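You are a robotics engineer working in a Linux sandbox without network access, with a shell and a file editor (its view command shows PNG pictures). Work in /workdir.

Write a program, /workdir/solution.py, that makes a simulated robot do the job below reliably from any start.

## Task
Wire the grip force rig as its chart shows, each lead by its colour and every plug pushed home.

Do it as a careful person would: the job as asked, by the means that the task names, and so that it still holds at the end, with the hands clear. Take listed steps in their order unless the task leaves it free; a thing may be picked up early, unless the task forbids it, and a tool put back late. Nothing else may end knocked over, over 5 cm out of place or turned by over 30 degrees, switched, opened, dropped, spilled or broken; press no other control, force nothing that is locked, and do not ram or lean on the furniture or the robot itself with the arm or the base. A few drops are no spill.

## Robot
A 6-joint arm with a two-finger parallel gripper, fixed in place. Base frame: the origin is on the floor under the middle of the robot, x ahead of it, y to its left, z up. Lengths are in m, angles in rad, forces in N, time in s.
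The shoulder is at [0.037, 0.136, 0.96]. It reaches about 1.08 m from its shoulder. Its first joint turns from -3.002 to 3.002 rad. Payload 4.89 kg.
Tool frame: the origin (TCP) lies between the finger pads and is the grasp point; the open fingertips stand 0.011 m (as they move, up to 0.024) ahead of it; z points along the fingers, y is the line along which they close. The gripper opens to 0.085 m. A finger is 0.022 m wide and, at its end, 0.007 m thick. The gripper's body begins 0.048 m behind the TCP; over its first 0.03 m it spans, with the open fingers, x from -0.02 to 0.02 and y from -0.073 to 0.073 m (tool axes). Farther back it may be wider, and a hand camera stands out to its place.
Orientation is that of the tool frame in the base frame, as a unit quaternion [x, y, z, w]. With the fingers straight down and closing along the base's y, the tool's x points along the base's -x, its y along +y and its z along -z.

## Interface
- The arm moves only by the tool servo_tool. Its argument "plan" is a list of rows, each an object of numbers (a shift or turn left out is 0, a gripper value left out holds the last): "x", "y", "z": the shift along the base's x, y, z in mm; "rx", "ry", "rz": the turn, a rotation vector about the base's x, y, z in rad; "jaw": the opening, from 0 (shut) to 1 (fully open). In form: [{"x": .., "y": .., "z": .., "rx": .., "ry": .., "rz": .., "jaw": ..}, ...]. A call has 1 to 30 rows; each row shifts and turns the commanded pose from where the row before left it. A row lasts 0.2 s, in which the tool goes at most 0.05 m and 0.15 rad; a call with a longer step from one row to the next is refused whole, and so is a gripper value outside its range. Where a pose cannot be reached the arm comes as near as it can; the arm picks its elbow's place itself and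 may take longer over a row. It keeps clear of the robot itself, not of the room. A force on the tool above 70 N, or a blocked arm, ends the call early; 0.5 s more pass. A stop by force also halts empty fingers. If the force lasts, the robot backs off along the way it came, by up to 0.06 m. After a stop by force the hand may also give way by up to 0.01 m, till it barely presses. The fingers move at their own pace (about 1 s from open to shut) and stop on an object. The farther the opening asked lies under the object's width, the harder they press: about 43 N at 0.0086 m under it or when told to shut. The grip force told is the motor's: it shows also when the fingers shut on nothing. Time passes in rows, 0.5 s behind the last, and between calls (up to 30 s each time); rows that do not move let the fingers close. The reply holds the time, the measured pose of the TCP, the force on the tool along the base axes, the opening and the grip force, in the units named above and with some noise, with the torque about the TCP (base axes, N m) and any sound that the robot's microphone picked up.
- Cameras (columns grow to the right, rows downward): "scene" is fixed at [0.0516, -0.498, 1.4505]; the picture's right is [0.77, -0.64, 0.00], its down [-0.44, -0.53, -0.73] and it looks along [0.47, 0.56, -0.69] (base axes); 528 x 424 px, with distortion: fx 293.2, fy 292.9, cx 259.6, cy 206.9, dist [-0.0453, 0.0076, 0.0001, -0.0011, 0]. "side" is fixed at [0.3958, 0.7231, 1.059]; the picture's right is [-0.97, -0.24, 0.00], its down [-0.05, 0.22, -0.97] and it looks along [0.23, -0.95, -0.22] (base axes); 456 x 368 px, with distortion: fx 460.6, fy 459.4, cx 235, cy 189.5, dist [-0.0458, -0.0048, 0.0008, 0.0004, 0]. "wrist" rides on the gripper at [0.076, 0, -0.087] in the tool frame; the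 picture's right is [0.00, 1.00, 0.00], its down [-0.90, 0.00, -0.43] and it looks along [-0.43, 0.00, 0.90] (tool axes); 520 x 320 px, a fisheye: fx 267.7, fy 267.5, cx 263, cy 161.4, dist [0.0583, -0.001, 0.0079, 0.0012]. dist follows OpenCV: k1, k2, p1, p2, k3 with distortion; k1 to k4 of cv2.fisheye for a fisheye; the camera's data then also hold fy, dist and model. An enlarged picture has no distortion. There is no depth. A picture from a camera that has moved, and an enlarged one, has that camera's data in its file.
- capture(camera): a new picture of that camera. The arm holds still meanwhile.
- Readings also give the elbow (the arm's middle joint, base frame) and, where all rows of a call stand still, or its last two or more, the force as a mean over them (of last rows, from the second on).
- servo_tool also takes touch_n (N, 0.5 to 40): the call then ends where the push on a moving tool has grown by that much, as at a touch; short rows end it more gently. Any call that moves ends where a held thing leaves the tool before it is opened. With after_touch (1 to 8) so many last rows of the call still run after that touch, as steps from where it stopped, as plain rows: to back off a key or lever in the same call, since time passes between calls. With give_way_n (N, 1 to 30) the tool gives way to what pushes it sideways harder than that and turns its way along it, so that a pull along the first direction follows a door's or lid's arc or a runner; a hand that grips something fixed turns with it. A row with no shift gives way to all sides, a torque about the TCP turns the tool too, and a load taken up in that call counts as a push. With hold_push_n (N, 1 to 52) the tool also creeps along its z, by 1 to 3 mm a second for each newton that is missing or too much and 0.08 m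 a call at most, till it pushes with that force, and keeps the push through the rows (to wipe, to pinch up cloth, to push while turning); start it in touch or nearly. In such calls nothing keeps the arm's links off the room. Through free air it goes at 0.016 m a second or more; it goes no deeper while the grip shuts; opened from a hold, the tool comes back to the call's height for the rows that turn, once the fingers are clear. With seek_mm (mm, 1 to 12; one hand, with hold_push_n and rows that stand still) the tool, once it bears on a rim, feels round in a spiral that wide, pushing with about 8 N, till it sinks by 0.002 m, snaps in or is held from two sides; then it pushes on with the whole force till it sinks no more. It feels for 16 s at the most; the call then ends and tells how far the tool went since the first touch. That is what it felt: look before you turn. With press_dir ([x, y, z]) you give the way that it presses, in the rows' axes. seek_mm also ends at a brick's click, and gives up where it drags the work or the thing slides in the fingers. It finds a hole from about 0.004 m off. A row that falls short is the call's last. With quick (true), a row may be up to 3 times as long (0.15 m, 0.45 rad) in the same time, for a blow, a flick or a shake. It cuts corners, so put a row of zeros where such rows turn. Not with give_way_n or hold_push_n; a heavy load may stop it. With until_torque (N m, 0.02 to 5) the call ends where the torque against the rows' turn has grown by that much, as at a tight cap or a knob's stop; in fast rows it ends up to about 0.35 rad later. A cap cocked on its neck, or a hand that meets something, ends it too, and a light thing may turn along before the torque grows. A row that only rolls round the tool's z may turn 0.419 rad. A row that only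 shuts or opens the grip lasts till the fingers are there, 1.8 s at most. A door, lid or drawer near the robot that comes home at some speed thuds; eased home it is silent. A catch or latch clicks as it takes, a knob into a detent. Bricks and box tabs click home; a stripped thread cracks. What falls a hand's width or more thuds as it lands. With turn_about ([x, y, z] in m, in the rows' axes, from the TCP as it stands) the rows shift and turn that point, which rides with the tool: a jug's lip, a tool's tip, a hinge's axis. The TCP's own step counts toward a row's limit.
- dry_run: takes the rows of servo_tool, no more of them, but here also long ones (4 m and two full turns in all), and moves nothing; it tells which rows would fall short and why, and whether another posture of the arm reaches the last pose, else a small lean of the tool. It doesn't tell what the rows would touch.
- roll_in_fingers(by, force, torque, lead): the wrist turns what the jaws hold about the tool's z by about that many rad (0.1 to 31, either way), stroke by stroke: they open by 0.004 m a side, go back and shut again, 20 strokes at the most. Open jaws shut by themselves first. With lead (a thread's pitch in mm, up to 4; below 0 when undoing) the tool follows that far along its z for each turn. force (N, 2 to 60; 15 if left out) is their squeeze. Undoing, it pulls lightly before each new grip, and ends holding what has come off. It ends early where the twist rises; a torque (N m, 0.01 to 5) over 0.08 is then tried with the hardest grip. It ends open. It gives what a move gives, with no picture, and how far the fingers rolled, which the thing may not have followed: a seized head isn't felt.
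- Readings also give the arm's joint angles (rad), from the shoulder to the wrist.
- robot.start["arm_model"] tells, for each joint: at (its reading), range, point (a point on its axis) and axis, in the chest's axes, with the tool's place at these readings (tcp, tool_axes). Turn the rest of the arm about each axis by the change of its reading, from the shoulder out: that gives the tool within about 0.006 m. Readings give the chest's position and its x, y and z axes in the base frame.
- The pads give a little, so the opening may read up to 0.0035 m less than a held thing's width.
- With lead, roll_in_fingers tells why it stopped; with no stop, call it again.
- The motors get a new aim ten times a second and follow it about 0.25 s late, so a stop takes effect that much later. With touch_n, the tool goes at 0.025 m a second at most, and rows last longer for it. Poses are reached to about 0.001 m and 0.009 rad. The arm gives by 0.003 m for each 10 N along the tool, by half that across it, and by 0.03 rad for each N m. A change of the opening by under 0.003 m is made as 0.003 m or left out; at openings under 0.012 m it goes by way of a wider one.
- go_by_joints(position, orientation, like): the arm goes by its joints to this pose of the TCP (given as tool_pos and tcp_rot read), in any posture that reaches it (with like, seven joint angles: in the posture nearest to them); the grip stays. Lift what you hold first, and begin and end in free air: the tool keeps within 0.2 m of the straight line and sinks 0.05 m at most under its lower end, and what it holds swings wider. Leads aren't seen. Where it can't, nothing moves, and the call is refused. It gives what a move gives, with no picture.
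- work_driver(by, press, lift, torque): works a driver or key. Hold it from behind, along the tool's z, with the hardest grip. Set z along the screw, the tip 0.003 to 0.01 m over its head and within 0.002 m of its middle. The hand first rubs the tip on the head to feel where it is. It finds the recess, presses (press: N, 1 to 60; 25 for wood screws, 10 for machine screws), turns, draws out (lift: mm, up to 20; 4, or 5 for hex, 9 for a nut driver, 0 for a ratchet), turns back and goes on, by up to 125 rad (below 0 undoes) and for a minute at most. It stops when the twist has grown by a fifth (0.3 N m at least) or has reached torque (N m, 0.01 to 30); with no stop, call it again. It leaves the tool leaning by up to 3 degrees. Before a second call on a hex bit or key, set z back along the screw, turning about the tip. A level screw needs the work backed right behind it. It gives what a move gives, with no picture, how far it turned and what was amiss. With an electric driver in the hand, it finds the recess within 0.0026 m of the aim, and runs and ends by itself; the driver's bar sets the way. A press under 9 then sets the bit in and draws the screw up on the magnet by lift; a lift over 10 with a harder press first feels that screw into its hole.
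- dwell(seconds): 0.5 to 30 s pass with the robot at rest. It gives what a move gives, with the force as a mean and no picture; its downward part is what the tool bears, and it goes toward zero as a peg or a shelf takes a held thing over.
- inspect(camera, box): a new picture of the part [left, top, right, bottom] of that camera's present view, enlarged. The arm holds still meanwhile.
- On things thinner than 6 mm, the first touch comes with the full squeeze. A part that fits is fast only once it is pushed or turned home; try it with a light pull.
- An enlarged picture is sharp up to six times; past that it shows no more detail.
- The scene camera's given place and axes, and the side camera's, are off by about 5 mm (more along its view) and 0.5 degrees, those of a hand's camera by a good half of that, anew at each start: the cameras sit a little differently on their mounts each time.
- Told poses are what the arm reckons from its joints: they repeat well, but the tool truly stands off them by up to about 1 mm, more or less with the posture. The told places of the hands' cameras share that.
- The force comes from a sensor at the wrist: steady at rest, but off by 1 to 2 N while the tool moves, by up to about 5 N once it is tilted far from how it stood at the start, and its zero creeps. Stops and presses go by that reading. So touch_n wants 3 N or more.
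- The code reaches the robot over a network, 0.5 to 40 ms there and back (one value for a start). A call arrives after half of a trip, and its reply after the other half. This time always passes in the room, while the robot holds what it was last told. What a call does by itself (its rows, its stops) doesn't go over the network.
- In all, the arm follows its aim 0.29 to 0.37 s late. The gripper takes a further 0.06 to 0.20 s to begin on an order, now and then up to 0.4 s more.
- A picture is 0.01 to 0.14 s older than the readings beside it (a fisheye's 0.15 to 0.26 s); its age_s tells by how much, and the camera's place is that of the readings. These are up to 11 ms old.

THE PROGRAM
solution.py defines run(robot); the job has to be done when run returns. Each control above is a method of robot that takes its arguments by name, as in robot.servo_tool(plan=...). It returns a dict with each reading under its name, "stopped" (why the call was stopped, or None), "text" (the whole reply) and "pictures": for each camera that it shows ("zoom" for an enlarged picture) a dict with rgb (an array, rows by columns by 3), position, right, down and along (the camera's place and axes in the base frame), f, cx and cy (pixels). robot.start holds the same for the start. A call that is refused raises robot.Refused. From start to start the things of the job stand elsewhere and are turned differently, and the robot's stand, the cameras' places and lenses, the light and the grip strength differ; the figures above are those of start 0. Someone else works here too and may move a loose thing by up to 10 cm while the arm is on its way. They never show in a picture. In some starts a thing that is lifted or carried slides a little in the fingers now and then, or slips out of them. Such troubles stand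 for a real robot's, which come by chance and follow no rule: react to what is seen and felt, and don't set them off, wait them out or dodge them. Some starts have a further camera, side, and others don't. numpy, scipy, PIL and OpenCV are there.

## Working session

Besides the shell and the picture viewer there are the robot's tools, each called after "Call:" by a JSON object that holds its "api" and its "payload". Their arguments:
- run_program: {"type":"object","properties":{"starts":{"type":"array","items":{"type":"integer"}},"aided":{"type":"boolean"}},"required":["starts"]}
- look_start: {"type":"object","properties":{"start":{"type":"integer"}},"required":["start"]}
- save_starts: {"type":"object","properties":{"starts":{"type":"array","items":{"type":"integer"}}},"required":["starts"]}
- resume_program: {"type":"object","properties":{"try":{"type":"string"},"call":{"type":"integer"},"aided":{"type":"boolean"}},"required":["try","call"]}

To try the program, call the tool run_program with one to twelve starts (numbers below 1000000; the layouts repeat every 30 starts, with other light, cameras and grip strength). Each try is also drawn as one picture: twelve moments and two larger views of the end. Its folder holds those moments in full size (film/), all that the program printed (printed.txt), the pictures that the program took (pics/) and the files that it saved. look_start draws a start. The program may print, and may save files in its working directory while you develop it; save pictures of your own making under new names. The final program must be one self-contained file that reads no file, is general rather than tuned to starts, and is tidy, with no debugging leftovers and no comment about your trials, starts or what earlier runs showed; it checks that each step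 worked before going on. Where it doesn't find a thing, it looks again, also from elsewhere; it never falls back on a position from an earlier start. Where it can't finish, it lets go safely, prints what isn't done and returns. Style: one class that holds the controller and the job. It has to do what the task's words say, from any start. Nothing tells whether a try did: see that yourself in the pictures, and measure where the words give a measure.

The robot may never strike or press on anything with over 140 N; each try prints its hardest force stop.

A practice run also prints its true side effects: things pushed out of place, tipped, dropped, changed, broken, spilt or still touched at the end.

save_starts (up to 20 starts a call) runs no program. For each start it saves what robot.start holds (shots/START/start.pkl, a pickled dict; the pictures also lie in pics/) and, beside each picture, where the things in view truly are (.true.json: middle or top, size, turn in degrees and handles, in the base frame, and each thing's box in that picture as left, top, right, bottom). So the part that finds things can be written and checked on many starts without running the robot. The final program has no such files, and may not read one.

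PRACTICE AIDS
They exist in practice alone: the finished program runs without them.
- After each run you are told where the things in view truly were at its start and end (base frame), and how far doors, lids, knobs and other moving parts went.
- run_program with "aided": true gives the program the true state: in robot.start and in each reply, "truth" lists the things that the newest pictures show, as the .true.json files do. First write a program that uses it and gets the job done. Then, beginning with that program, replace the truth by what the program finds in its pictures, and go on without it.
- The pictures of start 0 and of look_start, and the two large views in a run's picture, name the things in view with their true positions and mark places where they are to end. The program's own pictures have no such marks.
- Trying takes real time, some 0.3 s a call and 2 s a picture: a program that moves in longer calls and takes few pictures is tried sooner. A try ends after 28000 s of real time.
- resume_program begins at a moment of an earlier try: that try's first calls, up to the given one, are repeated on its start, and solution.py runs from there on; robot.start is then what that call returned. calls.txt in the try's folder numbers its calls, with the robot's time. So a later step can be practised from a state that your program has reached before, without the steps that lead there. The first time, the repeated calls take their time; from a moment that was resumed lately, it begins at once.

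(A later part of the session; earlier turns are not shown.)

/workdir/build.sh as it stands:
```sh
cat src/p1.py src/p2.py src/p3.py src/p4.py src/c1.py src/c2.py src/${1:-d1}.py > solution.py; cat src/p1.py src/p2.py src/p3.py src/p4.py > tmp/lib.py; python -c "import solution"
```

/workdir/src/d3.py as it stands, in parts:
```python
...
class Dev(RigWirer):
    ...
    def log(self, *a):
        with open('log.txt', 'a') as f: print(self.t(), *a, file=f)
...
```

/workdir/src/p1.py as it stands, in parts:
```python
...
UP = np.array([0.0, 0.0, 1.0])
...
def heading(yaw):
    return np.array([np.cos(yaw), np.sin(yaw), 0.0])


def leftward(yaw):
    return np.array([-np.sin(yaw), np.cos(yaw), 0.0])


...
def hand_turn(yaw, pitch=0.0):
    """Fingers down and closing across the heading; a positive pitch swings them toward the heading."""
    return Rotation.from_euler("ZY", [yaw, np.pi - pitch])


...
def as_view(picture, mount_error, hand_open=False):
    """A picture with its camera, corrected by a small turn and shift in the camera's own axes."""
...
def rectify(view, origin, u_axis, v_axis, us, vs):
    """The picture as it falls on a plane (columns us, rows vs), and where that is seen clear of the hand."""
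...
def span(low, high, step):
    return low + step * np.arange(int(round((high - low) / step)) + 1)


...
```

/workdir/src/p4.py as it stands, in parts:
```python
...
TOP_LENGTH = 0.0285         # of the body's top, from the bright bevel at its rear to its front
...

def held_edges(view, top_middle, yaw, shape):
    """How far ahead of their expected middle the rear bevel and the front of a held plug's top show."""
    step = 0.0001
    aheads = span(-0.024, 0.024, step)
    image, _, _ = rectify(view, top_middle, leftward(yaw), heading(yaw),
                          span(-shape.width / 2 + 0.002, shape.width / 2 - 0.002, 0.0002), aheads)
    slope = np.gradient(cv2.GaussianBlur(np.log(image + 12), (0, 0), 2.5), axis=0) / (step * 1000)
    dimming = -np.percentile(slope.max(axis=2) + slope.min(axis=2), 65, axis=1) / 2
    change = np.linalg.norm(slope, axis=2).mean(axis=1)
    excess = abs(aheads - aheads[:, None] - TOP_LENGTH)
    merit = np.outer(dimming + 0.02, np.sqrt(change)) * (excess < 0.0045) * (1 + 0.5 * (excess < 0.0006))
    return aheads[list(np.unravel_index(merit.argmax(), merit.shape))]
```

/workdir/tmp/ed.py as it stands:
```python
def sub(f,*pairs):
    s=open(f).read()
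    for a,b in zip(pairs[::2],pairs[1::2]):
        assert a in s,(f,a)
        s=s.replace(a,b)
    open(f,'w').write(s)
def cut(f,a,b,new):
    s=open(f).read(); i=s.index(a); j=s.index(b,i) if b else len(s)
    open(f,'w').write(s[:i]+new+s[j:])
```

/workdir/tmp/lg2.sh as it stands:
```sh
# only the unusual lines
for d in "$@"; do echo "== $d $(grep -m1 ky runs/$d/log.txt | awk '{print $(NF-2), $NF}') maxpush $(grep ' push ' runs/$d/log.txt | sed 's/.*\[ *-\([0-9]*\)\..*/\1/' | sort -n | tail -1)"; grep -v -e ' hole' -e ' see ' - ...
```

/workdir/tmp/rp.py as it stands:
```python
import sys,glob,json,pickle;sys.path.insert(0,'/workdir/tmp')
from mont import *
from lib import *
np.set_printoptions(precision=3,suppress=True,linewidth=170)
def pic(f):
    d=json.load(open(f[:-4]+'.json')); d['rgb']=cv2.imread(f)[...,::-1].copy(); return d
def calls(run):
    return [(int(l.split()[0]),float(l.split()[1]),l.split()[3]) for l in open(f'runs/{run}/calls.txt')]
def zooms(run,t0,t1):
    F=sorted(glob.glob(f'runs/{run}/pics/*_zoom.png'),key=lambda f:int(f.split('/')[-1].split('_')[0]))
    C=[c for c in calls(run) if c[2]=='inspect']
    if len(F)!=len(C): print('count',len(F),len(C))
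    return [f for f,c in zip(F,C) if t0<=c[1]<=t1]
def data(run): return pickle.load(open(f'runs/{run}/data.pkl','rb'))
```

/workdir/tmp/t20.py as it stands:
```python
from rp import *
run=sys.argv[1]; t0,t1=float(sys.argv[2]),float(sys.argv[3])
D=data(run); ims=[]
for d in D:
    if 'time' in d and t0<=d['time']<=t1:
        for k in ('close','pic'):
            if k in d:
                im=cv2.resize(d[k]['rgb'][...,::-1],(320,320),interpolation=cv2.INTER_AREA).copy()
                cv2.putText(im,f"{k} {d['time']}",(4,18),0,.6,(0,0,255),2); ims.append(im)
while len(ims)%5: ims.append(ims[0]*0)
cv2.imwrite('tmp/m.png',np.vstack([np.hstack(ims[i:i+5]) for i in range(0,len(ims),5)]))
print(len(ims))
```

Call:
{"api": "run_program", "payload": {"starts": [17,23,28,29,30,32,39,42,44,49,55,57], "aided": true}}

```text
start 17: the program ran to its end; ended at 873 s after 479 calls; force stops 0; side effects: none; picture: runs/019_start17/film.png
truly, at the start (base frame, m): black lead middle [0.717, 0.167, 0.743]; black plug middle [0.761, 0.261, 0.746], turned -53.0 degrees; black plug middle [0.821, 0.181, 0.746], turned -53.0 degrees; grey lead middle [0.615, -0.026, 0.743]; grey plug middle [0.709, 0.017, 0.745], turned -94.0 degrees; grey plug middle [0.704, -0.075, 0.745], turned -90.0 degrees; red lead middle [0.728, 0.007, 0.743]; red plug middle [0.833, 0.015, 0.746], turned -113.0 degrees; red plug middle [0.794, -0.076, 0.746], turned -114.0 degrees; blue lead middle [0.638, -0.283, 0.743]; blue plug middle [0.719, -0.209, 0.746], turned -70.0 degrees; blue plug middle [0.734, -0.301, 0.746], turned -69.0 degrees; yellow lead middle [0.69, -0.4, 0.743]; yellow plug middle [0.795, -0.389, 0.746], turned -110.0 degrees; yellow plug middle [0.76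, -0.478, 0.746], turned -113.0 degrees
truly, at the end (base frame, m): black lead middle [0.776, 0.157, 0.766]; black plug middle [0.85, 0.265, 0.778], turned -89.0 degrees; black plug middle [0.85, 0.05, 0.778], turned -90.0 degrees; grey lead middle [0.764, 0.077, 0.766]; grey plug middle [0.85, 0.155, 0.777], turned -89.0 degrees; grey plug middle [0.85, 0.0, 0.779], turned -91.0 degrees; red lead middle [0.763, -0.124, 0.765]; red plug middle [0.852, -0.05, 0.778], turned -90.0 degrees; red plug middle [0.852, -0.195, 0.778], turned -90.0 degrees; blue lead middle [0.769, -0.192, 0.765]; blue plug middle [0.852, -0.1, 0.778], turned -90.0 degrees; blue plug middle [0.852, -0.285, 0.778], turned -91.0 degrees; yellow lead middle [0.76, -0.386, 0.763]; yellow plug middle [0.852, -0.339, 0.778], turned -90.0 degrees; yellow plug middle [0.852, -0.432, 0.778], turned -90.0 degrees

start 23: the program ran to its end; ended at 845 s after 461 calls; force stops 0; side effects: none; picture: runs/019_start23/film.png
truly, at the start (base frame, m): black lead middle [0.576, 0.287, 0.743]; black plug middle [0.68, 0.287, 0.746], turned -119.0 degrees; black plug middle [0.632, 0.199, 0.746], turned -119.0 degrees; grey lead middle [0.641, 0.071, 0.743]; grey plug middle [0.728, 0.128, 0.745], turned -85.0 degrees; grey plug middle [0.737, 0.029, 0.745], turned -85.0 degrees; red lead middle [0.58, -0.065, 0.743]; red plug middle [0.681, -0.034, 0.746], turned -101.0 degrees; red plug middle [0.663, -0.133, 0.746], turned -101.0 degrees; blue lead middle [0.58, -0.185, 0.743]; blue plug middle [0.686, -0.191, 0.746], turned -121.0 degrees; blue plug middle [0.634, -0.276, 0.746], turned -121.0 degrees; yellow lead middle [0.631, -0.443, 0.743]; yellow plug middle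 [0.72, -0.384, 0.746], turned -84.0 degrees; yellow plug middle [0.73, -0.483, 0.746], turned -84.0 degrees
truly, at the end (base frame, m): black lead middle [0.675, 0.158, 0.769]; black plug middle [0.75, 0.265, 0.778], turned -90.0 degrees; black plug middle [0.75, 0.05, 0.778], turned -90.0 degrees; grey lead middle [0.665, 0.077, 0.764]; grey plug middle [0.75, 0.155, 0.778], turned -89.0 degrees; grey plug middle [0.75, 0.0, 0.778], turned -91.0 degrees; red lead middle [0.667, -0.128, 0.764]; red plug middle [0.752, -0.05, 0.778], turned -90.0 degrees; red plug middle [0.752, -0.195, 0.778], turned -90.0 degrees; blue lead middle [0.67, -0.192, 0.764]; blue plug middle [0.752, -0.1, 0.778], turned -89.0 degrees; blue plug middle [0.752, -0.285, 0.779], turned -90.0 degrees; yellow lead middle [0.66, -0.386, 0.763]; yellow plug middle [0.752, -0.339, 0.778], turned -90.0 degrees; yellow plug middle [0.752, -0.432, 0.778], turned -90.0 degrees; wiring chart middle [1.012, -0.065, 0.873], turned -75.0 degrees

start 28: the program ran to its end; ended at 822 s after 453 calls; force stops 0; side effects: none; picture: runs/019_start28/film.png
truly, at the start (base frame, m): black lead middle [0.576, 0.149, 0.743]; black plug middle [0.678, 0.166, 0.746], turned -109.0 degrees; black plug middle [0.645, 0.071, 0.746], turned -109.0 degrees; grey lead middle [0.65, -0.056, 0.743]; grey plug middle [0.722, 0.019, 0.745], turned -73.0 degrees; grey plug middle [0.752, -0.076, 0.745], turned -73.0 degrees; red lead middle [0.656, -0.182, 0.743]; red plug middle [0.748, -0.13, 0.746], turned -88.0 degrees; red plug middle [0.751, -0.23, 0.746], turned -88.0 degrees; blue lead middle [0.53, -0.179, 0.742]; blue plug middle [0.636, -0.179, 0.746], turned -118.0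 degrees; blue plug middle [0.588, -0.267, 0.746], turned -118.0 degrees; yellow lead middle [0.648, -0.524, 0.743]; yellow plug middle [0.704, -0.434, 0.746], turned -60.0 degrees; yellow plug middle [0.754, -0.52, 0.746], turned -60.0 degrees
truly, at the end (base frame, m): black lead middle [0.725, 0.056, 0.771]; black plug middle [0.8, 0.165, 0.778], turned -89.0 degrees; black plug middle [0.799, -0.051, 0.779], turned -88.0 degrees; grey lead middle [0.714, -0.021, 0.765]; grey plug middle [0.8, 0.055, 0.778], turned -89.0 degrees; grey plug middle [0.8, -0.099, 0.778], turned -92.0 degrees; red lead middle [0.714, -0.219, 0.763]; red plug middle [0.802, -0.15, 0.778], turned -90.0 degrees; red plug middle [0.802, -0.295, 0.778], turned -90.0 degrees; blue lead middle [0.729, -0.29, 0.76]; blue plug middle [0.802, -0.2, 0.778], turned -91.0 degrees; blue plug middle [0.802, -0.385, 0.778], turned -90.0 degrees; yellow lead middle [0.71, -0.485, 0.763]; yellow plug middle [0.802, -0.439, 0.778], turned -91.0 degrees; yellow plug middle [0.802, -0.532, 0.778], turned -90.0 degrees; wiring chart middle [1.076, -0.253, 0.873], turned -98.0 degrees

start 29: the program ran to its end; ended at 889 s after 479 calls; force stops 0; side effects: none; picture: runs/019_start29/film.png
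truly, at the start (base frame, m): black lead middle [0.688, 0.199, 0.743]; black plug middle [0.772, 0.26, 0.746], turned -83.0 degrees; black plug middle [0.785, 0.161, 0.746], turned -83.0 degrees; grey lead middle [0.679, 0.049, 0.743]; grey plug middle [0.769, 0.103, 0.745], turned -88.0 degrees; grey plug middle [0.773, 0.003, 0.745], turned -88.0 degrees; red lead middle [0.588, 0.015, 0.744]; red plug middle [0.688, 0.052, 0.746], turned -97.0 degrees; red plug middle [0.674, -0.047, 0.746], turned -98.0 degrees; blue lead middle [0.568, -0.156, 0.743]; blue plug middle [0.656, -0.098, 0.746], turned -85.0 degrees; blue plug middle [0.666, -0.197, 0.746], turned -85.0 degrees; yellow lead middle [0.603, -0.32, 0.743]; yellow plug middle [0.674, -0.241, 0.746], turned -71.0 degrees; yellow plug middle [0.707, -0.336, 0.746], turned -71.0 degrees
truly, at the end (base frame, m): black lead middle [0.725, 0.157, 0.769]; black plug middle [0.8, 0.265, 0.778], turned -89.0 degrees; black plug middle [0.8, 0.05, 0.778], turned -90.0 degrees; grey lead middle [0.715, 0.078, 0.763]; grey plug middle [0.8, 0.155, 0.779], turned -90.0 degrees; grey plug middle [0.8, 0.0, 0.778], turned -91.0 degrees; red lead middle [0.713, -0.123, 0.765]; red plug middle [0.802, -0.05, 0.778], turned -90.0 degrees; red plug middle [0.802, -0.195, 0.778], turned -90.0 degrees; blue lead middle [0.719, -0.192, 0.765]; blue plug middle [0.802, -0.1, 0.778], turned -90.0 degrees; blue plug middle [0.802, -0.285, 0.778], turned -91.0 degrees; yellow lead middle [0.71, -0.386, 0.763]; yellow plug middle [0.802, -0.339, 0.778], turned -90.0 degrees; yellow plug middle [0.802, -0.432, 0.778], turned -90.0 degrees; wiring chart middle [1.084, -0.201, 0.873], turned -92.0 degrees

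start 30: the program ran to its end; ended at 797 s after 446 calls; force stops 0; side effects: none; picture: runs/019_start30/film.png
truly, at the start (base frame, m): black lead middle [0.592, 0.166, 0.743]; black plug middle [0.677, 0.227, 0.746], turned -83.0 degrees; black plug middle [0.689, 0.127, 0.746], turned -83.0 degrees; grey lead middle [0.518, -0.044, 0.743]; grey plug middle [0.614, -0.004, 0.745], turned -96.0 degrees; grey plug middle [0.603, -0.103, 0.745], turned -96.0 degrees; red lead middle [0.607, -0.057, 0.749]; red plug middle [0.683, 0.009, 0.746], turned -76.0 degrees; red plug middle [0.708, -0.088, 0.746], turned -76.0 degrees; blue lead middle [0.57, -0.202, 0.743]; blue plug middle [0.663, -0.15, 0.746], turned -89.0 degrees; blue plug middle [0.665, -0.25, 0.746], turned -89.0 degrees; yellow lead middle [0.512, -0.353, 0.743]; yellow plug middle [0.599, -0.292, 0.746], turned -84.0 degrees; yellow plug middle [0.61, -0.392, 0.746], turned -84.0 degrees
truly, at the end (base frame, m): black lead middle [0.675, 0.107, 0.769]; black plug middle [0.75, 0.215, 0.778], turned -89.0 degrees; black plug middle [0.75, 0.0, 0.778], turned -90.0 degrees; grey lead middle [0.665, 0.027, 0.763]; grey plug middle [0.75, 0.105, 0.778], turned -89.0 degrees; grey plug middle [0.75, -0.05, 0.778], turned -90.0 degrees; red lead middle [0.665, -0.169, 0.773]; red plug middle [0.752, -0.1, 0.778], turned -90.0 degrees; red plug middle [0.752, -0.245, 0.778], turned -90.0 degrees; blue lead middle [0.669, -0.243, 0.766]; blue plug middle [0.752, -0.15, 0.778], turned -89.0 degrees; blue plug middle [0.752, -0.335, 0.778], turned -90.0 degrees; yellow lead middle [0.66, -0.436, 0.763]; yellow plug middle [0.752, -0.389, 0.778], turned -90.0 degrees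; yellow plug middle [0.752, -0.482, 0.778], turned -90.0 degrees; wiring chart middle [0.992, -0.212, 0.873], turned -95.0 degrees

start 32: the program ran to its end; ended at 1322 s after 658 calls; force stops 0; side effects: none; picture: runs/019_start32/film.png
truly, at the start (base frame, m): black lead middle [0.658, 0.173, 0.743]; black plug middle [0.72, 0.256, 0.746], turned -65.0 degrees; black plug middle [0.762, 0.165, 0.746], turned -65.0 degrees; grey lead middle [0.593, -0.093, 0.743]; grey plug middle [0.683, -0.04, 0.745], turned -89.0 degrees; grey plug middle [0.685, -0.141, 0.745], turned -88.0 degrees; red lead middle [0.699, -0.149, 0.743]; red plug middle [0.786, -0.088, 0.746], turned -83.0 degrees; red plug middle [0.798, -0.188, 0.746], turned -83.0 degrees; blue lead middle [0.556, -0.263, 0.743]; blue plug middle [0.645, -0.205, 0.746], turned -85.0 degrees; blue plug middle [0.653, -0.305, 0.746], turned -85.0 degrees; yellow lead middle [0.692, -0.367, 0.743]; yellow plug middle [0.788, -0.321, 0.746], turned -93.0 degrees; yellow plug middle [0.783, -0.421, 0.746], turned -93.0 degrees
truly, at the end (base frame, m): black lead middle [0.726, 0.108, 0.763]; black plug middle [0.8, 0.215, 0.778], turned -90.0 degrees; black plug middle [0.8, 0.001, 0.777], turned -91.0 degrees; grey lead middle [0.719, 0.036, 0.76]; grey plug middle [0.8, 0.105, 0.778], turned -90.0 degrees; grey plug middle [0.8, -0.05, 0.778], turned -90.0 degrees; red lead middle [0.714, -0.172, 0.762]; red plug middle [0.802, -0.1, 0.778], turned -90.0 degrees; red plug middle [0.802, -0.245, 0.778], turned -90.0 degrees; blue lead middle [0.719, -0.242, 0.767]; blue plug middle [0.802, -0.15, 0.778], turned -90.0 degrees; blue plug middle [0.802, -0.335,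 0.778], turned -91.0 degrees; yellow lead middle [0.711, -0.439, 0.761]; yellow plug middle [0.802, -0.389, 0.777], turned -90.0 degrees; yellow plug middle [0.802, -0.482, 0.778], turned -90.0 degrees; wiring chart middle [1.061, -0.136, 0.873], turned -81.0 degrees

start 39: the program ran to its end; ended at 976 s after 528 calls; force stops 0; side effects: none; picture: runs/019_start39/film.png
truly, at the start (base frame, m): black lead middle [0.687, 0.1, 0.743]; black plug middle [0.763, 0.17, 0.746], turned -76.0 degrees; black plug middle [0.788, 0.074, 0.746], turned -76.0 degrees; grey lead middle [0.664, -0.068, 0.743]; grey plug middle [0.737, 0.006, 0.745], turned -73.0 degrees; grey plug middle [0.766, -0.089, 0.745], turned -73.0 degrees; red lead middle [0.608, -0.132, 0.744]; red plug middle [0.68, -0.054, 0.746], turned -70.0 degrees; red plug middle [0.713, -0.149, 0.746], turned -71.0 degrees; blue lead middle [0.592, -0.319, 0.744]; blue plug middle [0.687, -0.272, 0.746], turned -91.0 degrees; blue plug middle [0.684, -0.371, 0.747], turned -93.0 degrees; yellow lead middle [0.668, -0.388, 0.743]; yellow plug middle [0.774, -0.373, 0.746], turned -110.0 degrees; yellow plug middle [0.739, -0.467, 0.746], turned -110.0 degrees
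truly, at the end (base frame, m): black lead middle [0.724, 0.058, 0.77]; black plug middle [0.8, 0.164, 0.778], turned -88.0 degrees; black plug middle [0.8, -0.049, 0.778], turned -91.0 degrees; grey lead middle [0.715, -0.022, 0.766]; grey plug middle [0.8, 0.055, 0.778], turned -89.0 degrees; grey plug middle [0.8, -0.1, 0.778], turned -90.0 degrees; red lead middle [0.713, -0.223, 0.768]; red plug middle [0.802, -0.15, 0.778], turned -90.0 degrees; red plug middle [0.802, -0.295, 0.778], turned -90.0 degrees; blue lead middle [0.725, -0.31, 0.771]; blue plug middle [0.802, -0.201, 0.778], turned -88.0 degrees; blue plug middle [0.801, -0.385, 0.778], turned -89.0 degrees; yellow lead middle [0.71, -0.486, 0.762]; yellow plug middle [0.802, -0.439, 0.778], turned -90.0 degrees; yellow plug middle [0.802, -0.532, 0.778], turned -90.0 degrees; wiring chart middle [1.089, -0.209, 0.873], turned -81.0 degrees

start 42: the program ran to its end; ended at 933 s after 503 calls; force stops 0; side effects: none; picture: runs/019_start42/film.png
truly, at the start (base frame, m): black lead middle [0.651, 0.114, 0.743]; black plug middle [0.743, 0.164, 0.746], turned -90.0 degrees; black plug middle [0.742, 0.064, 0.746], turned -90.0 degrees; grey lead middle [0.757, 0.076, 0.745]; grey plug middle [0.857, 0.129, 0.745], turned -103.0 degrees; grey plug middle [0.834, 0.032, 0.745], turned -103.0 degrees; red lead middle [0.767, 0.065, 0.743]; red plug middle [0.873, 0.079, 0.746], turned -110.0 degrees; red plug middle [0.838, -0.015, 0.746], turned -110.0 degrees; blue lead middle [0.733, -0.188, 0.743]; blue plug middle [0.839, -0.193, 0.746], turned -121.0 degrees; blue plug middle [0.787, -0.279, 0.746], turned -121.0 degrees; yellow lead middle [0.714, -0.392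, 0.743]; yellow plug middle [0.82, -0.378, 0.746], turned -111.0 degrees; yellow plug middle [0.784, -0.472, 0.746], turned -111.0 degrees
truly, at the end (base frame, m): black lead middle [0.828, 0.161, 0.764]; black plug middle [0.9, 0.264, 0.778], turned -88.0 degrees; black plug middle [0.9, 0.05, 0.779], turned -90.0 degrees; grey lead middle [0.861, 0.034, 0.78]; grey plug middle [0.9, 0.154, 0.778], turned -89.0 degrees; grey plug middle [0.9, -0.001, 0.778], turned -88.0 degrees; red lead middle [0.813, -0.121, 0.764]; red plug middle [0.902, -0.05, 0.778], turned -90.0 degrees; red plug middle [0.902, -0.195, 0.778], turned -90.0 degrees; blue lead middle [0.819, -0.192, 0.764]; blue plug middle [0.902, -0.1, 0.778], turned -90.0 degrees; blue plug middle [0.902, -0.285, 0.778], turned -90.0 degrees; yellow lead middle [0.81, -0.386, 0.764]; yellow plug middle [0.902, -0.339, 0.778], turned -90.0 degrees; yellow plug middle [0.902, -0.432, 0.778], turned -90.0 degrees

start 44: the program ran to its end; ended at 809 s after 461 calls; force stops 0; side effects: none; picture: runs/019_start44/film.png
truly, at the start (base frame, m): black lead middle [0.58, 0.101, 0.744]; black plug middle [0.676, 0.136, 0.746], turned -101.0 degrees; black plug middle [0.663, 0.034, 0.746], turned -101.0 degrees; grey lead middle [0.593, 0.011, 0.743]; grey plug middle [0.666, 0.086, 0.745], turned -76.0 degrees; grey plug middle [0.696, -0.013, 0.745], turned -73.0 degrees; red lead middle [0.583, -0.104, 0.743]; red plug middle [0.686, -0.079, 0.746], turned -104.0 degrees; red plug middle [0.661, -0.176, 0.746], turned -104.0 degrees; blue lead middle [0.617, -0.323, 0.744]; blue plug middle [0.667, -0.237, 0.746], turned -67.0 degrees; blue plug middle [0.733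, -0.327, 0.746], turned -67.0 degrees; yellow lead middle [0.595, -0.336, 0.743]; yellow plug middle [0.699, -0.298, 0.746], turned -95.0 degrees; yellow plug middle [0.678, -0.395, 0.746], turned -96.0 degrees
truly, at the end (base frame, m): black lead middle [0.675, 0.108, 0.768]; black plug middle [0.75, 0.215, 0.778], turned -89.0 degrees; black plug middle [0.75, 0.001, 0.778], turned -92.0 degrees; grey lead middle [0.665, 0.028, 0.762]; grey plug middle [0.75, 0.105, 0.778], turned -90.0 degrees; grey plug middle [0.75, -0.05, 0.778], turned -91.0 degrees; red lead middle [0.663, -0.173, 0.765]; red plug middle [0.752, -0.1, 0.778], turned -90.0 degrees; red plug middle [0.752, -0.245, 0.778], turned -90.0 degrees; blue lead middle [0.67, -0.242, 0.765]; blue plug middle [0.752, -0.15, 0.778], turned -90.0 degrees; blue plug middle [0.752, -0.335, 0.778], turned -91.0 degrees; yellow lead middle [0.66, -0.436, 0.763]; yellow plug middle [0.752, -0.389, 0.778], turned -90.0 degrees; yellow plug middle [0.752, -0.482, 0.778], turned -90.0 degrees; wiring chart middle [1.05, -0.225, 0.873], turned -101.0 degrees

start 49: the program ran to its end; ended at 908 s after 491 calls; force stops 0; side effects: none; picture: runs/019_start49/film.png
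truly, at the start (base frame, m): black lead middle [0.616, 0.133, 0.743]; black plug middle [0.697, 0.198, 0.746], turned -80.0 degrees; black plug middle [0.714, 0.099, 0.746], turned -80.0 degrees; grey lead middle [0.638, -0.056, 0.743]; grey plug middle [0.736, -0.02, 0.745], turned -101.0 degrees; grey plug middle [0.719, -0.12, 0.745], turned -95.0 degrees; red lead middle [0.629, -0.138, 0.744]; red plug middle [0.71, -0.07, 0.746], turned -79.0 degrees; red plug middle [0.732, -0.169, 0.746], turned -77.0 degrees; blue lead middle [0.587, -0.36, 0.743]; blue plug middle [0.632, -0.264, 0.746], turned -53.0 degrees; blue plug middle [0.692, -0.344, 0.746], turned -53.0 degrees; yellow lead middle [0.495, -0.445, 0.743]; yellow plug middle [0.569, -0.369, 0.746], turned -73.0 degrees; yellow plug middle [0.599, -0.464, 0.746], turned -73.0 degrees
truly, at the end (base frame, m): black lead middle [0.676, 0.107, 0.767]; black plug middle [0.75, 0.215, 0.778], turned -89.0 degrees; black plug middle [0.75, 0.0, 0.778], turned -90.0 degrees; grey lead middle [0.664, 0.027, 0.767]; grey plug middle [0.75, 0.105, 0.778], turned -90.0 degrees; grey plug middle [0.75, -0.05, 0.779], turned -90.0 degrees; red lead middle [0.664, -0.172, 0.763]; red plug middle [0.752, -0.1, 0.778], turned -90.0 degrees; red plug middle [0.752, -0.245, 0.778], turned -90.0 degrees; blue lead middle [0.669, -0.243, 0.766]; blue plug middle [0.752, -0.15, 0.779], turned -90.0 degrees; blue plug middle [0.752, -0.335, 0.778], turned -91.0 degrees; yellow lead middle [0.66, -0.436, 0.763]; yellow plug middle [0.752, -0.389, 0.778], turned -90.0 degrees; yellow plug middle [0.752, -0.482, 0.778], turned -90.0 degrees

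start 55: the program ran to its end; ended at 891 s after 489 calls; force stops 0; side effects: none; picture: runs/019_start55/film.png
truly, at the start (base frame, m): black lead middle [0.524, 0.116, 0.743]; black plug middle [0.628, 0.109, 0.746], turned -122.0 degrees; black plug middle [0.575, 0.025, 0.746], turned -122.0 degrees; grey lead middle [0.555, -0.028, 0.743]; grey plug middle [0.663, -0.027, 0.745], turned -122.0 degrees; grey plug middle [0.609, -0.112, 0.745], turned -122.0 degrees; red lead middle [0.622, -0.23, 0.743]; red plug middle [0.717, -0.183, 0.746], turned -92.0 degrees; red plug middle [0.714, -0.283, 0.746], turned -92.0 degrees; blue lead middle [0.569, -0.303, 0.744]; blue plug middle [0.647, -0.232, 0.747], turned -76.0 degrees; blue plug middle [0.671, -0.329, 0.746], turned -75.0 degrees; yellow lead middle [0.532, -0.454, 0.743]; yellow plug middle [0.632, -0.419, 0.746], turned -99.0 degrees; yellow plug middle [0.616, -0.518, 0.746], turned -99.0 degrees
truly, at the end (base frame, m): black lead middle [0.675, 0.008, 0.769]; black plug middle [0.75, 0.115, 0.778], turned -90.0 degrees; black plug middle [0.75, -0.1, 0.778], turned -90.0 degrees; grey lead middle [0.665, -0.079, 0.763]; grey plug middle [0.75, 0.005, 0.778], turned -89.0 degrees; grey plug middle [0.75, -0.15, 0.778], turned -90.0 degrees; red lead middle [0.664, -0.273, 0.763]; red plug middle [0.752, -0.2, 0.778], turned -90.0 degrees; red plug middle [0.752, -0.345, 0.778], turned -90.0 degrees; blue lead middle [0.669, -0.343, 0.767]; blue plug middle [0.752, -0.25, 0.778], turned -89.0 degrees; blue plug middle [0.752, -0.435, 0.778], turned -91.0 degrees; yellow lead middle [0.66, -0.536, 0.763]; yellow plug middle [0.752, -0.489, 0.778], turned -90.0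 degrees; yellow plug middle [0.752, -0.582, 0.778], turned -90.0 degrees

start 57: the program ran to its end; ended at 1004 s after 532 calls; force stops 0; side effects: none; picture: runs/019_start57/film.png
truly, at the start (base frame, m): black lead middle [0.575, 0.25, 0.743]; black plug middle [0.679, 0.244, 0.746], turned -122.0 degrees; black plug middle [0.626, 0.159, 0.746], turned -122.0 degrees; grey lead middle [0.558, -0.01, 0.744]; grey plug middle [0.657, 0.022, 0.746], turned -99.0 degrees; grey plug middle [0.638, -0.076, 0.745], turned -100.0 degrees; red lead middle [0.624, -0.004, 0.743]; red plug middle [0.706, 0.063, 0.746], turned -79.0 degrees; red plug middle [0.726, -0.035, 0.746], turned -79.0 degrees; blue lead middle [0.6, -0.258, 0.743]; blue plug middle [0.692, -0.206, 0.746], turned -89.0 degrees; blue plug middle [0.694, -0.306, 0.746], turned -89.0 degrees; yellow lead middle [0.588, -0.458, 0.743]; yellow plug middle [0.646, -0.369, 0.746], turned -61.0 degrees; yellow plug middle [0.694, -0.456, 0.746], turned -61.0 degrees
truly, at the end (base frame, m): black lead middle [0.675, 0.158, 0.773]; black plug middle [0.75, 0.265, 0.778], turned -89.0 degrees; black plug middle [0.75, 0.05, 0.778], turned -91.0 degrees; grey lead middle [0.664, 0.074, 0.767]; grey plug middle [0.749, 0.154, 0.777], turned -88.0 degrees; grey plug middle [0.75, 0.0, 0.778], turned -90.0 degrees; red lead middle [0.663, -0.123, 0.764]; red plug middle [0.752, -0.05, 0.778], turned -90.0 degrees; red plug middle [0.752, -0.195, 0.778], turned -90.0 degrees; blue lead middle [0.67, -0.192, 0.765]; blue plug middle [0.752, -0.1, 0.778], turned -90.0 degrees; blue plug middle [0.752, -0.285, 0.778], turned -90.0 degrees; yellow lead middle [0.66, -0.386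, 0.763]; yellow plug middle [0.752, -0.339, 0.778], turned -90.0 degrees; yellow plug middle [0.752, -0.432, 0.778], turned -90.0 degrees; wiring chart middle [0.963, -0.201, 0.873], turned -90.0 degrees
```

```bash
cd /workdir; rm -rf old/src019; cp -r src old/src019; sh tmp/lg2.sh $(cd runs; ls -d 019_*) | grep -v ' check ' | cut -c1-170
```

```text
== 019_start17 7.794e-01 0.7793 maxpush 23
73 plug red None [0.249 0.034] -24 0.92 0/0
109 SETBACK drawn out red [0.249 0.033]
749 plug red 4 [0.267 0.092] 54 0.81 0/28
785 SETBACK askew red [0.265 0.09 ]
== 019_start23 0.7784 0.7764 maxpush 22
467 plug blue 5 [0.454 0.08 ] -30 0.61 CORD 93 0/30
503 SETBACK drawn out blue [0.449 0.081]
518 plug blue 5 [0.422 0.103] -24 0.95 65/93
535   hold failed 0.0059 -0.024450420730282918 None
550 SETBACK missed blue [0.423 0.102]
== 019_start28 7.787e-01 0.7751 maxpush 26
253   push 8.0/8 7.9/13 8.1/1 SEEK2.7/7 2.6/7 2.4/13 2.3/17 -1.1/14 -1.9/18! -2.7/22 -3.0/26 -2.6/3 -2.6/2 [-26.  -0.   3.] -0.056 True
484   push 7.1/4 6.3/7 5.1/11 4.7/13 4.8/5 4.9/1 SEEK3.5/9 3.4/7 3.3/14 3.2/18 2.0/23 -0.2/22! -1.0/26 -0.6/2 [-26.  -1.   5.] -0.04 True
645   push 12.2/7 12.0/13 12.2/4 12.2/-0 SEEK1.8/7 1.7/6 0.9/10 -0.9/11! -1.0/18 -0.8/1 [-18.   2.   4.] -0.018 True
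735 plug red 6 [0.394 0.066] 3 0.91 70/98
== 019_start29 7.795e-01 0.7787 maxpush 26
498 plug grey None [0.263 0.041] 0 0.9 0/0
533 SETBACK drawn out grey [0.263 0.041]
622 plug grey 3 [0.309 0.089] -15 0.87 20/48
696 plug black None [0.103 0.028] 6 0.92 0/0
732 SETBACK drawn out black [0.103 0.028]
== 019_start30 7.794e-01 0.7793 maxpush 24
== 019_start32 7.793e-01 0.7793 maxpush 30
360 plug yellow 8 [0.541 0.027] 21 0.94 CORD 38 0/30
398 SETBACK drawn out yellow [0.542 0.027]
661   TOPPLE 0.95 (np.float64(0.029), array([ 2.,  0., -1.]))
672 SETBACK not flat grey [0.336 0.138]
790   TOPPLE -0.95 (np.float64(0.0292), array([-0., -2.,  2.]))
802 SETBACK not flat grey [0.233 0.139]
845   TOPPLE 0.95 (np.float64(0.0293), array([ 2., -0., -1.]))
857 SETBACK not flat grey [0.271 0.171]
972   TOPPLE -0.95 (np.float64(0.0293), array([-1., -2.,  2.]))
979   STOP 4 [0.161 0.2  ] 0.146 [ 1. -0.  0.] 0.0328 touch
996 SETBACK not flat grey [0.221 0.179]
1042   TOPPLE 0.95 (np.float64(0.0291), array([ 1.,  0., -1.]))
1053 SETBACK not flat grey [0.258 0.196]
1095   TOPPLE -0.95 (np.float64(0.0293), array([-1., -2.,  1.]))
1107 SETBACK not flat grey [0.219 0.179]
1153   TOPPLE 0.95 (np.float64(0.0294), array([ 1., -0., -1.]))
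1164 SETBACK not flat grey [0.244 0.195]
1210   TOPPLE -0.95 (np.float64(0.0294), array([-1., -2.,  2.]))
1222 SETBACK not flat grey [0.195 0.194]
1293   push 7.0/6 6.9/11 6.7/20 7.0/2 SEEK3.9/7 3.8/7 3.6/14 3.5/21 3.0/24 2.8/29 -3.5/17! -3.5/22 -3.3/3 -3.2/-0 [-29.   1.   6.] -0.026 True
== 019_start39 0.002 0.7772 maxpush 26
73 plug black None [0.091 0.026] 15 0.93 0/0
104 SETBACK drawn out black [0.091 0.028]
315 plug grey None [0.254 0.048] 18 0.93 0/0
351 SETBACK drawn out grey [0.254 0.048]
453   STOP 4 [0.275 0.195] 0.028 [1. 0. 2.] 0.0203 touch
653 plug yellow None [0.538 0.042] -21 0.95 0/0
688 SETBACK drawn out yellow [0.538 0.042]
868   STOP 6 [0.563 0.074] 0.084 [ 2.  4. -3.] 0.012 touch
870   STOP 6 [0.56  0.082] 0.085 [ 3.  4. -3.] 0.012 touch
873   STOP 4 [0.56  0.082] 0.048 [2. 0. 0.] 0.012 touch
877   STOP 4 [0.56  0.082] 0.078 [ 1.  3. -2.] 0.0217 touch
889 SETBACK held back yellow [0.504 0.089]
== 019_start42 7.798e-01 0.7778 maxpush 38
487 plug grey None [0.267 0.031] -6 0.87 0/0
519 SETBACK drawn out grey [0.267 0.03 ]
609   push 4.7/7 4.2/12 4.0/16 4.2/4 4.3/1 SEEK2.0/8 1.9/8 1.7/13 1.5/22 1.8/27 1.5/33 0.1/35 -1.8/36 -3.0/38 -4.8/38 -6.7/37 -8.8/37 -8.3/2 20.5/-0 [-38.  -2.   6.] 0.00
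622   STOP 4 [0.164 0.188] 0.028 [-2.  0.  7.] 0.0128 touch
635 SETBACK would not go in black [0.253 0.093]
784 plug grey 1 [0.156 0.086] 21 0.76 25/53
== 019_start44 7.795e-01 0.7778 maxpush 28
270 plug red 6 [0.391 0.104] -15 0.77 20/48
417 plug yellow 8 [0.526 0.067] 36 0.86 CORD 38 0/30
450 SETBACK drawn out yellow [0.526 0.068]
781   push 8.0/6 7.9/13 8.0/3 8.1/1 SEEK3.9/8 3.8/5 3.7/13 2.2/16 2.0/22 1.9/26 -2.3/19! -2.5/25 -2.1/4 -2.0/0 [-26.  -1.   8.] -0.062 True
== 019_start49 7.791e-01 0.7781 maxpush 25
132 plug grey None [0.235 0.029] -12 0.84 0/0
167 SETBACK drawn out grey [0.235 0.027]
321 plug grey None [0.334 0.044] -12 0.92 0/0
354 SETBACK drawn out grey [0.334 0.043]
443 plug grey 1 [0.206 0.087] 30 0.93 0/28
646 plug blue None [0.559 0.074] 36 0.93 0/0
676 SETBACK drawn out blue [0.561 0.074]
== 019_start55 0.7789 0.7782 maxpush 33
345   push 6.3/5 5.0/8 4.9/12 5.0/3 SEEK4.4/8 4.2/7 4.1/13 4.0/20 2.4/23 2.2/28 2.1/33 -2.8/25! -2.9/28 -2.5/3 -2.5/2 [-33.  -0.   9.] -0.042 True
369 plug red None [0.298 0.05 ] -3 0.91 0/0
402 SETBACK drawn out red [0.297 0.049]
630 plug red None [0.398 0.052] -3 0.93 0/0
664 SETBACK drawn out red [0.398 0.052]
== 019_start57 7.793e-01 0.7774 maxpush 26
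490 plug red None [0.202 0.06 ] 12 0.94 0/0
524 SETBACK drawn out red [0.203 0.061]
590 SETBACK slipped black [0.106 0.136]
680 plug grey 3 [0.32  0.062] -45 0.9 CORD 48 0/30
718 SETBACK drawn out grey [0.32  0.061]
732 plug red None [0.299 0.04 ] 3 0.91 0/0
768 SETBACK drawn out red [0.298 0.039]
920 plug red 4 [0.259 0.103] 60 0.81 0/28
```

```bash
cd /workdir && grep ' see ' runs/019_start32/log.txt | awk '{print $1,$(NF-4)}' | tr '\n' ';'; echo; awk '$1>620' runs/019_start32/log.txt | grep -v -e hole -e TOPPLE -e SETB| cut -c1-130; awk '$1>570 && $1<700' runs/019_start42/log.txt | cut -c1-230; python tmp/t20.py 019_start32 620 1300
```

```text
89 0.012;102 0.012;158 0.0129;174 0.0129;233 0.0132;247 0.0129;301 0.0171;318 0.0168;426 0.012;441 0.012;501 0.0148;516 0.0148;570 0.012;578 0.012;700 0.012;713 0.012;885 0.0151;902 0.0151;1245 0.0171;1261 0.0171;
625 plug grey 3 [0.337 0.139] -81 0.92 crowded 0/0
638   lay [0.288 0.179]
686 plug red 6 [0.402 0.026] 3 0.81 0/0
700   see 20.5 19.4: [28.1 28.7] 0.012 [27.2, 0.6, 19.7, 91]
713   see 20.5 19.4: [28.2 28.8] 0.012 [27.4, 0.6, 18.8, 92]
735   push 11.5/5 9.2/4 8.3/7 5.7/6 5.0/9 4.0/14 3.0/19 0.5/17 -1.1/17! -1.5/22 -1.2/3 -1.1/0 [-22.   1.   1.] -0.006 True
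758 plug grey 3 [0.233 0.14 ] -6 0.92 0/0
771   lay [0.25  0.168]
816 plug grey 3 [0.272 0.17 ] -33 0.92 0/0
826   lay [0.25  0.186]
872 plug blue 5 [0.424 0.162] 60 0.95 0/0
885   see 20.5 19.1: [19.8 19.6] 0.0151 [18.9, -0.5, 18.9, 90]
902   see 20.5 19.1: [19.9 19.8] 0.0151 [18.4, 0.4, 19.9, 90]
920   push 6.4/-0 5.6/5 4.6/8 2.2/11 2.1/13 -1.2/13! -1.2/17 -1.0/2 [-17.   0.   3.] -0.002 True
943 plug grey 3 [0.222 0.179] -21 0.94 0/0
952   lay [0.236 0.194]
979   STOP 4 [0.161 0.2  ] 0.146 [ 1. -0.  0.] 0.0328 stopped in row 28: the force on the tool changed by as much 
1011 plug grey 3 [0.259 0.195] -39 0.92 0/0
1022   lay [0.258 0.2  ]
1068 plug grey 3 [0.22  0.178] -15 0.93 0/0
1076   lay [0.219 0.194]
1121 plug grey 3 [0.245 0.195] -27 0.93 0/0
1134   lay [0.224 0.2  ]
1179 plug grey 3 [0.195 0.193] -15 0.93 0/0
1191   lay [0.235 0.2  ]
1236 plug grey 3 [0.252 0.19 ] -24 0.94 0/0
1245   see 20.5 20.7: [20.8 20.9] 0.0171 [19.1, 0.6, 20.0, 90]
1261   see 20.5 20.7: [20.4 20.5] 0.0171 [18.8, -0.0, 20.2, 90]
1293   push 7.0/6 6.9/11 6.7/20 7.0/2 SEEK3.9/7 3.8/7 3.6/14 3.5/21 3.0/24 2.8/29 -3.5/17! -3.5/22 -3.3/3 -3.2/-0 [-29.   1.   6.]
1322 check [-3.2, -2.2, -2.6, -1.6, -1.8, -1.6, -1.6, -1.4, -1.2, -1.0]
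609   push 4.7/7 4.2/12 4.0/16 4.2/4 4.3/1 SEEK2.0/8 1.9/8 1.7/13 1.5/22 1.8/27 1.5/33 0.1/35 -1.8/36 -3.0/38 -4.8/38 -6.7/37 -8.8/37 -8.3/2 20.5/-0 [-38.  -2.   6.] 0.008 False
609   lay [0.164 0.182]
622   STOP 4 [0.164 0.188] 0.028 [-2.  0.  7.] 0.0128 stopped in row 15: the force on the tool changed by as much 
635 SETBACK would not go in black [0.253 0.093]
652 plug black 2 [0.166 0.195] -45 0.92 0/0
665   see 20.5 20.4: [20.3 20.5] 0.0136 [19.3, -0.6, 20.2, 90]
680   see 20.5 20.4: [20.4 20.4] 0.0136 [19.7, -0.8, 20.9, 90]
680   hole [-0.   0.3 -0.2]
697   push 6.1/4 5.1/7 3.9/10 3.2/14 2.3/19 -0.4/16! -1.5/18 -1.6/24 -1.3/3 -1.3/2 [-24.  -3.   4.] 0.0 True
20
```

View /workdir/tmp/m.png

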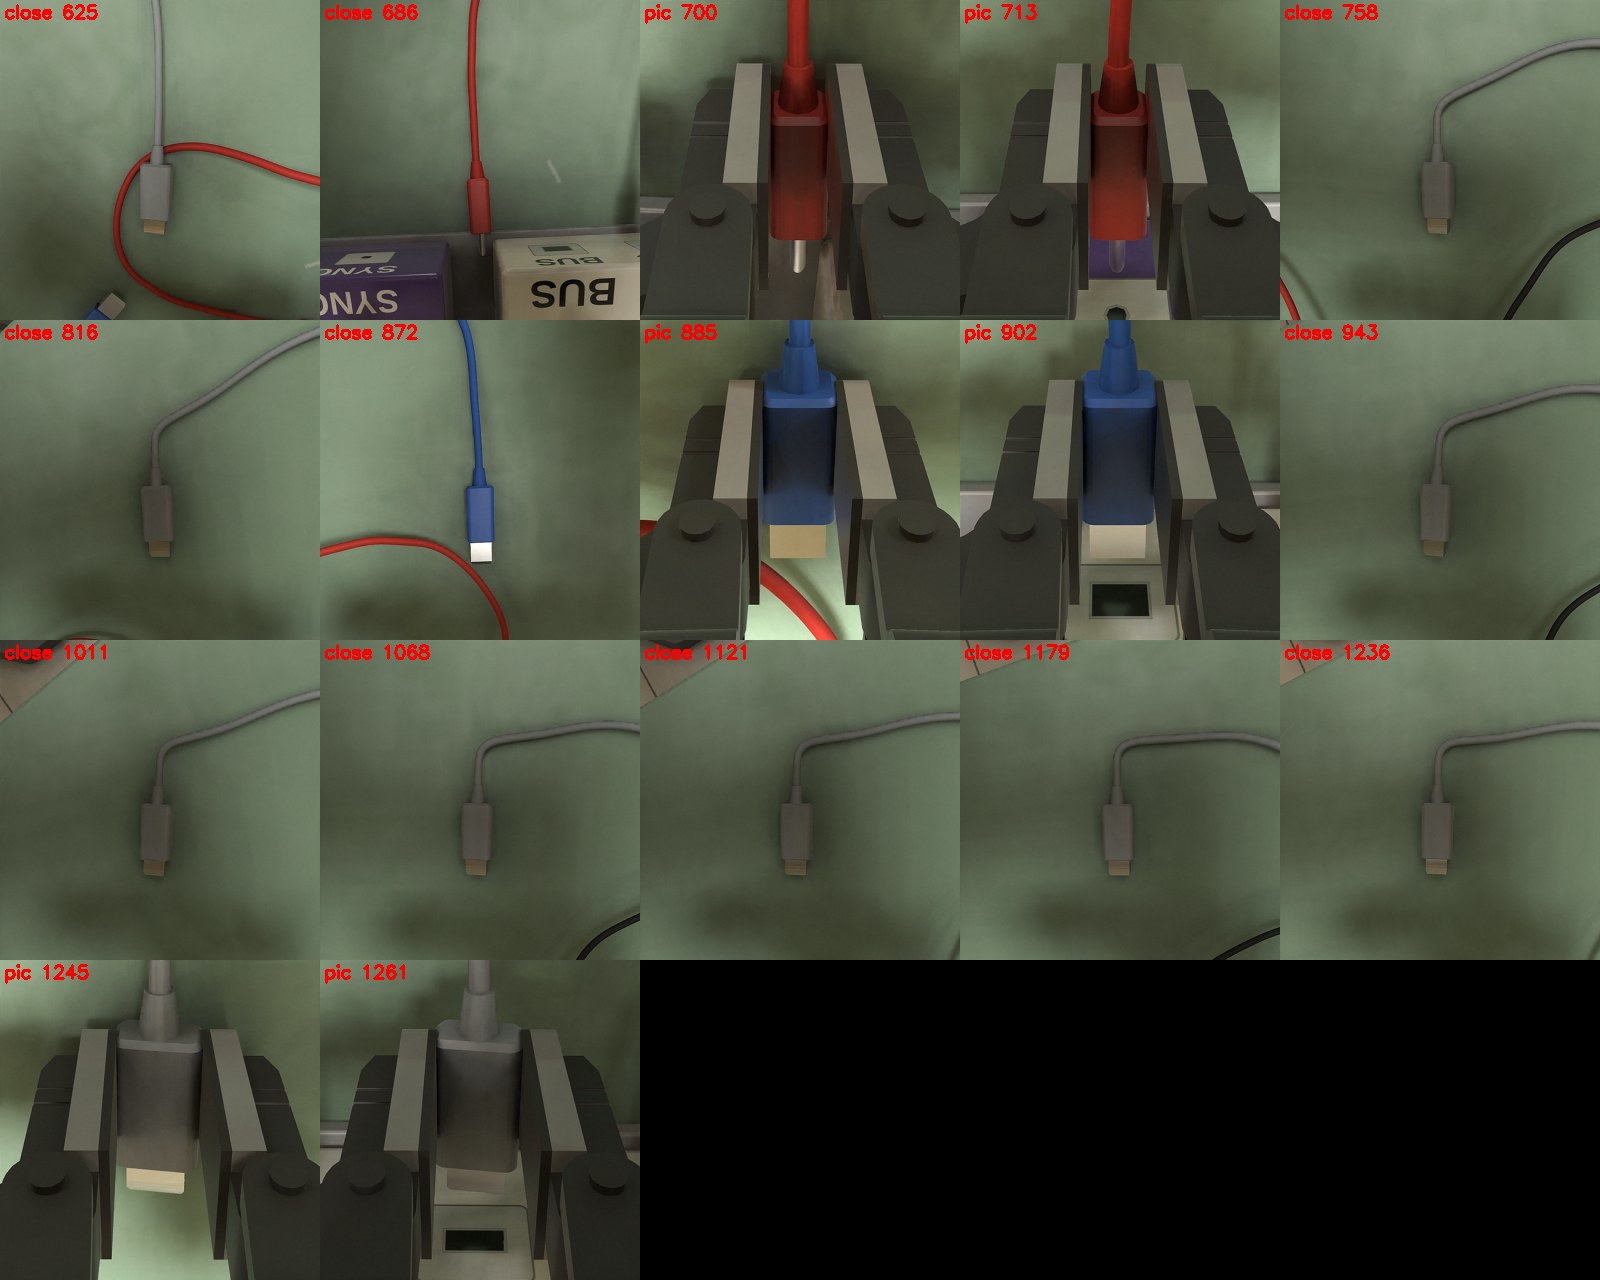

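```bash
cd /workdir && sed -n '/^def rectify/,/^def span/p' src/p1.py; cat > tmp/e33.py <<'E'
from ed import *
cut('src/p4.py','def held_edges',None,'''def held_edges(view, middle, yaw, shape, roll):
    """How well a held plug's top shows at that roll, and how far ahead of its middle its rear bevel and front do."""
    step, ahead = 0.0001, heading(yaw)
    aheads = span(-0.024, 0.024, step)
    across, upward = Rotation.from_rotvec(roll * ahead).apply([leftward(yaw), UP])
    image, _, _ = rectify(view, middle + shape.height / 2 * upward, across, ahead,
                          span(-shape.width / 2 + 0.002, shape.width / 2 - 0.002, 0.0002), aheads)
    slope = np.gradient(cv2.GaussianBlur(np.log(image + 12), (0, 0), 2.5), axis=0) / (step * 1000)
    dimming = -np.percentile(slope.max(axis=2) + slope.min(axis=2), 65, axis=1) / 2
    change = np.linalg.norm(slope, axis=2).mean(axis=1)
    excess = abs(aheads - aheads[:, None] - TOP_LENGTH)
    merit = np.outer(dimming + 0.02, np.sqrt(change)) * (excess < 0.0045) * (1 + 0.5 * (excess < 0.0006))
    return merit.max(), aheads[list(np.unravel_index(merit.argmax(), merit.shape))]
''')
E
python tmp/e33.py && sh build.sh && cat > tmp/t24.py <<'E'
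from rp import *
import collections
out=collections.defaultdict(list)
for run in sorted(glob.glob('runs/01[5679]_*')):
    try: D=data(run[5:])
    except Exception: continue
    for d in D:
        if 'pic' in d and 'shape' in d and d['shape'].pin_width>.01:
            sh=d['shape']; turn=Rotation.from_quat(d['quat']); level=turn*hand_turn(0,d['lean']).inv()
            mid=d['pos']+level.apply([d['front']-.015,0,-d['below']]); a=turn.as_matrix().T[1]; yaw=np.arctan2(-a[0],a[1])
            v=as_view(d['pic'],d['err']); rolls=span(-.8,.8,.025)
            m=np.array([held_edges(v,mid,yaw,sh,r)[0] for r in rolls])
            out[sh.width].append((np.degrees(rolls[m.argmax()]),run[5:],d['time'],m.max()/m[32]))
pickle.dump(dict(out),open('tmp/rolls.pkl','wb'))
for w,L in out.items():
    r=np.array([l[0] for l in L]); print(w,len(r),np.percentile(r,[1,5,25,50,75,95,99]))
    print([(round(l[0]),l[1].replace('_start','/'),l[2],round(float(l[3]),2)) for l in L if abs(l[0])>3.5])
E
time python tmp/t24.py
```

```text
def rectify(view, origin, u_axis, v_axis, us, vs):
    """The picture as it falls on a plane (columns us, rows vs), and where that is seen clear of the hand."""
    points = origin + us[None, :, None] * u_axis + vs[:, None, None] * v_axis
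    pixels = project(view, points).astype(np.float32)
    image = cv2.remap(view.rgb.astype(np.float32), pixels[..., 0], pixels[..., 1], cv2.INTER_LINEAR,
                      borderMode=cv2.BORDER_REPLICATE)
    height, width = view.rgb.shape[:2]
    inside = np.all((pixels >= 0) & (pixels <= [width - 1, height - 1]), axis=-1)
    local = (points - view.position) @ view.axes.T
    return image, inside, local[..., 1] < 0.06 * local[..., 2]


def span(low, high, step):
0.017 173 [-1.432 -1.432  0.     0.     0.     1.432 13.235]
[(6, '016/17', 772, 1.51), (4, '016/17', 783, 1.26), (21, '016/17', 1048, 6.14), (21, '016/17', 1065, 4.6), (10, '016/27', 743, 2.93), (10, '016/27', 760, 3.87), (7, '019/32', 1245, 2.36), (7, '019/32', 1261, 1.95)]
0.015 174 [-8.007 -1.432  0.     0.     0.     1.432 39.563]
[(21, '015/6', 665, 1.44), (-30, '016/23', 762, 1.18), (17, '016/23', 832, 14.71), (46, '016/23', 965, 14.79), (46, '016/23', 984, 16.95), (-26, '016/23', 1316, 5.0), (13, '016/23', 1798, 1.21), (36, '016/23', 2066, 7.54), (37, '016/23', 2087, 18.71)]
real	5m14.066s
user	4m58.652s
sys	0m15.267s
```

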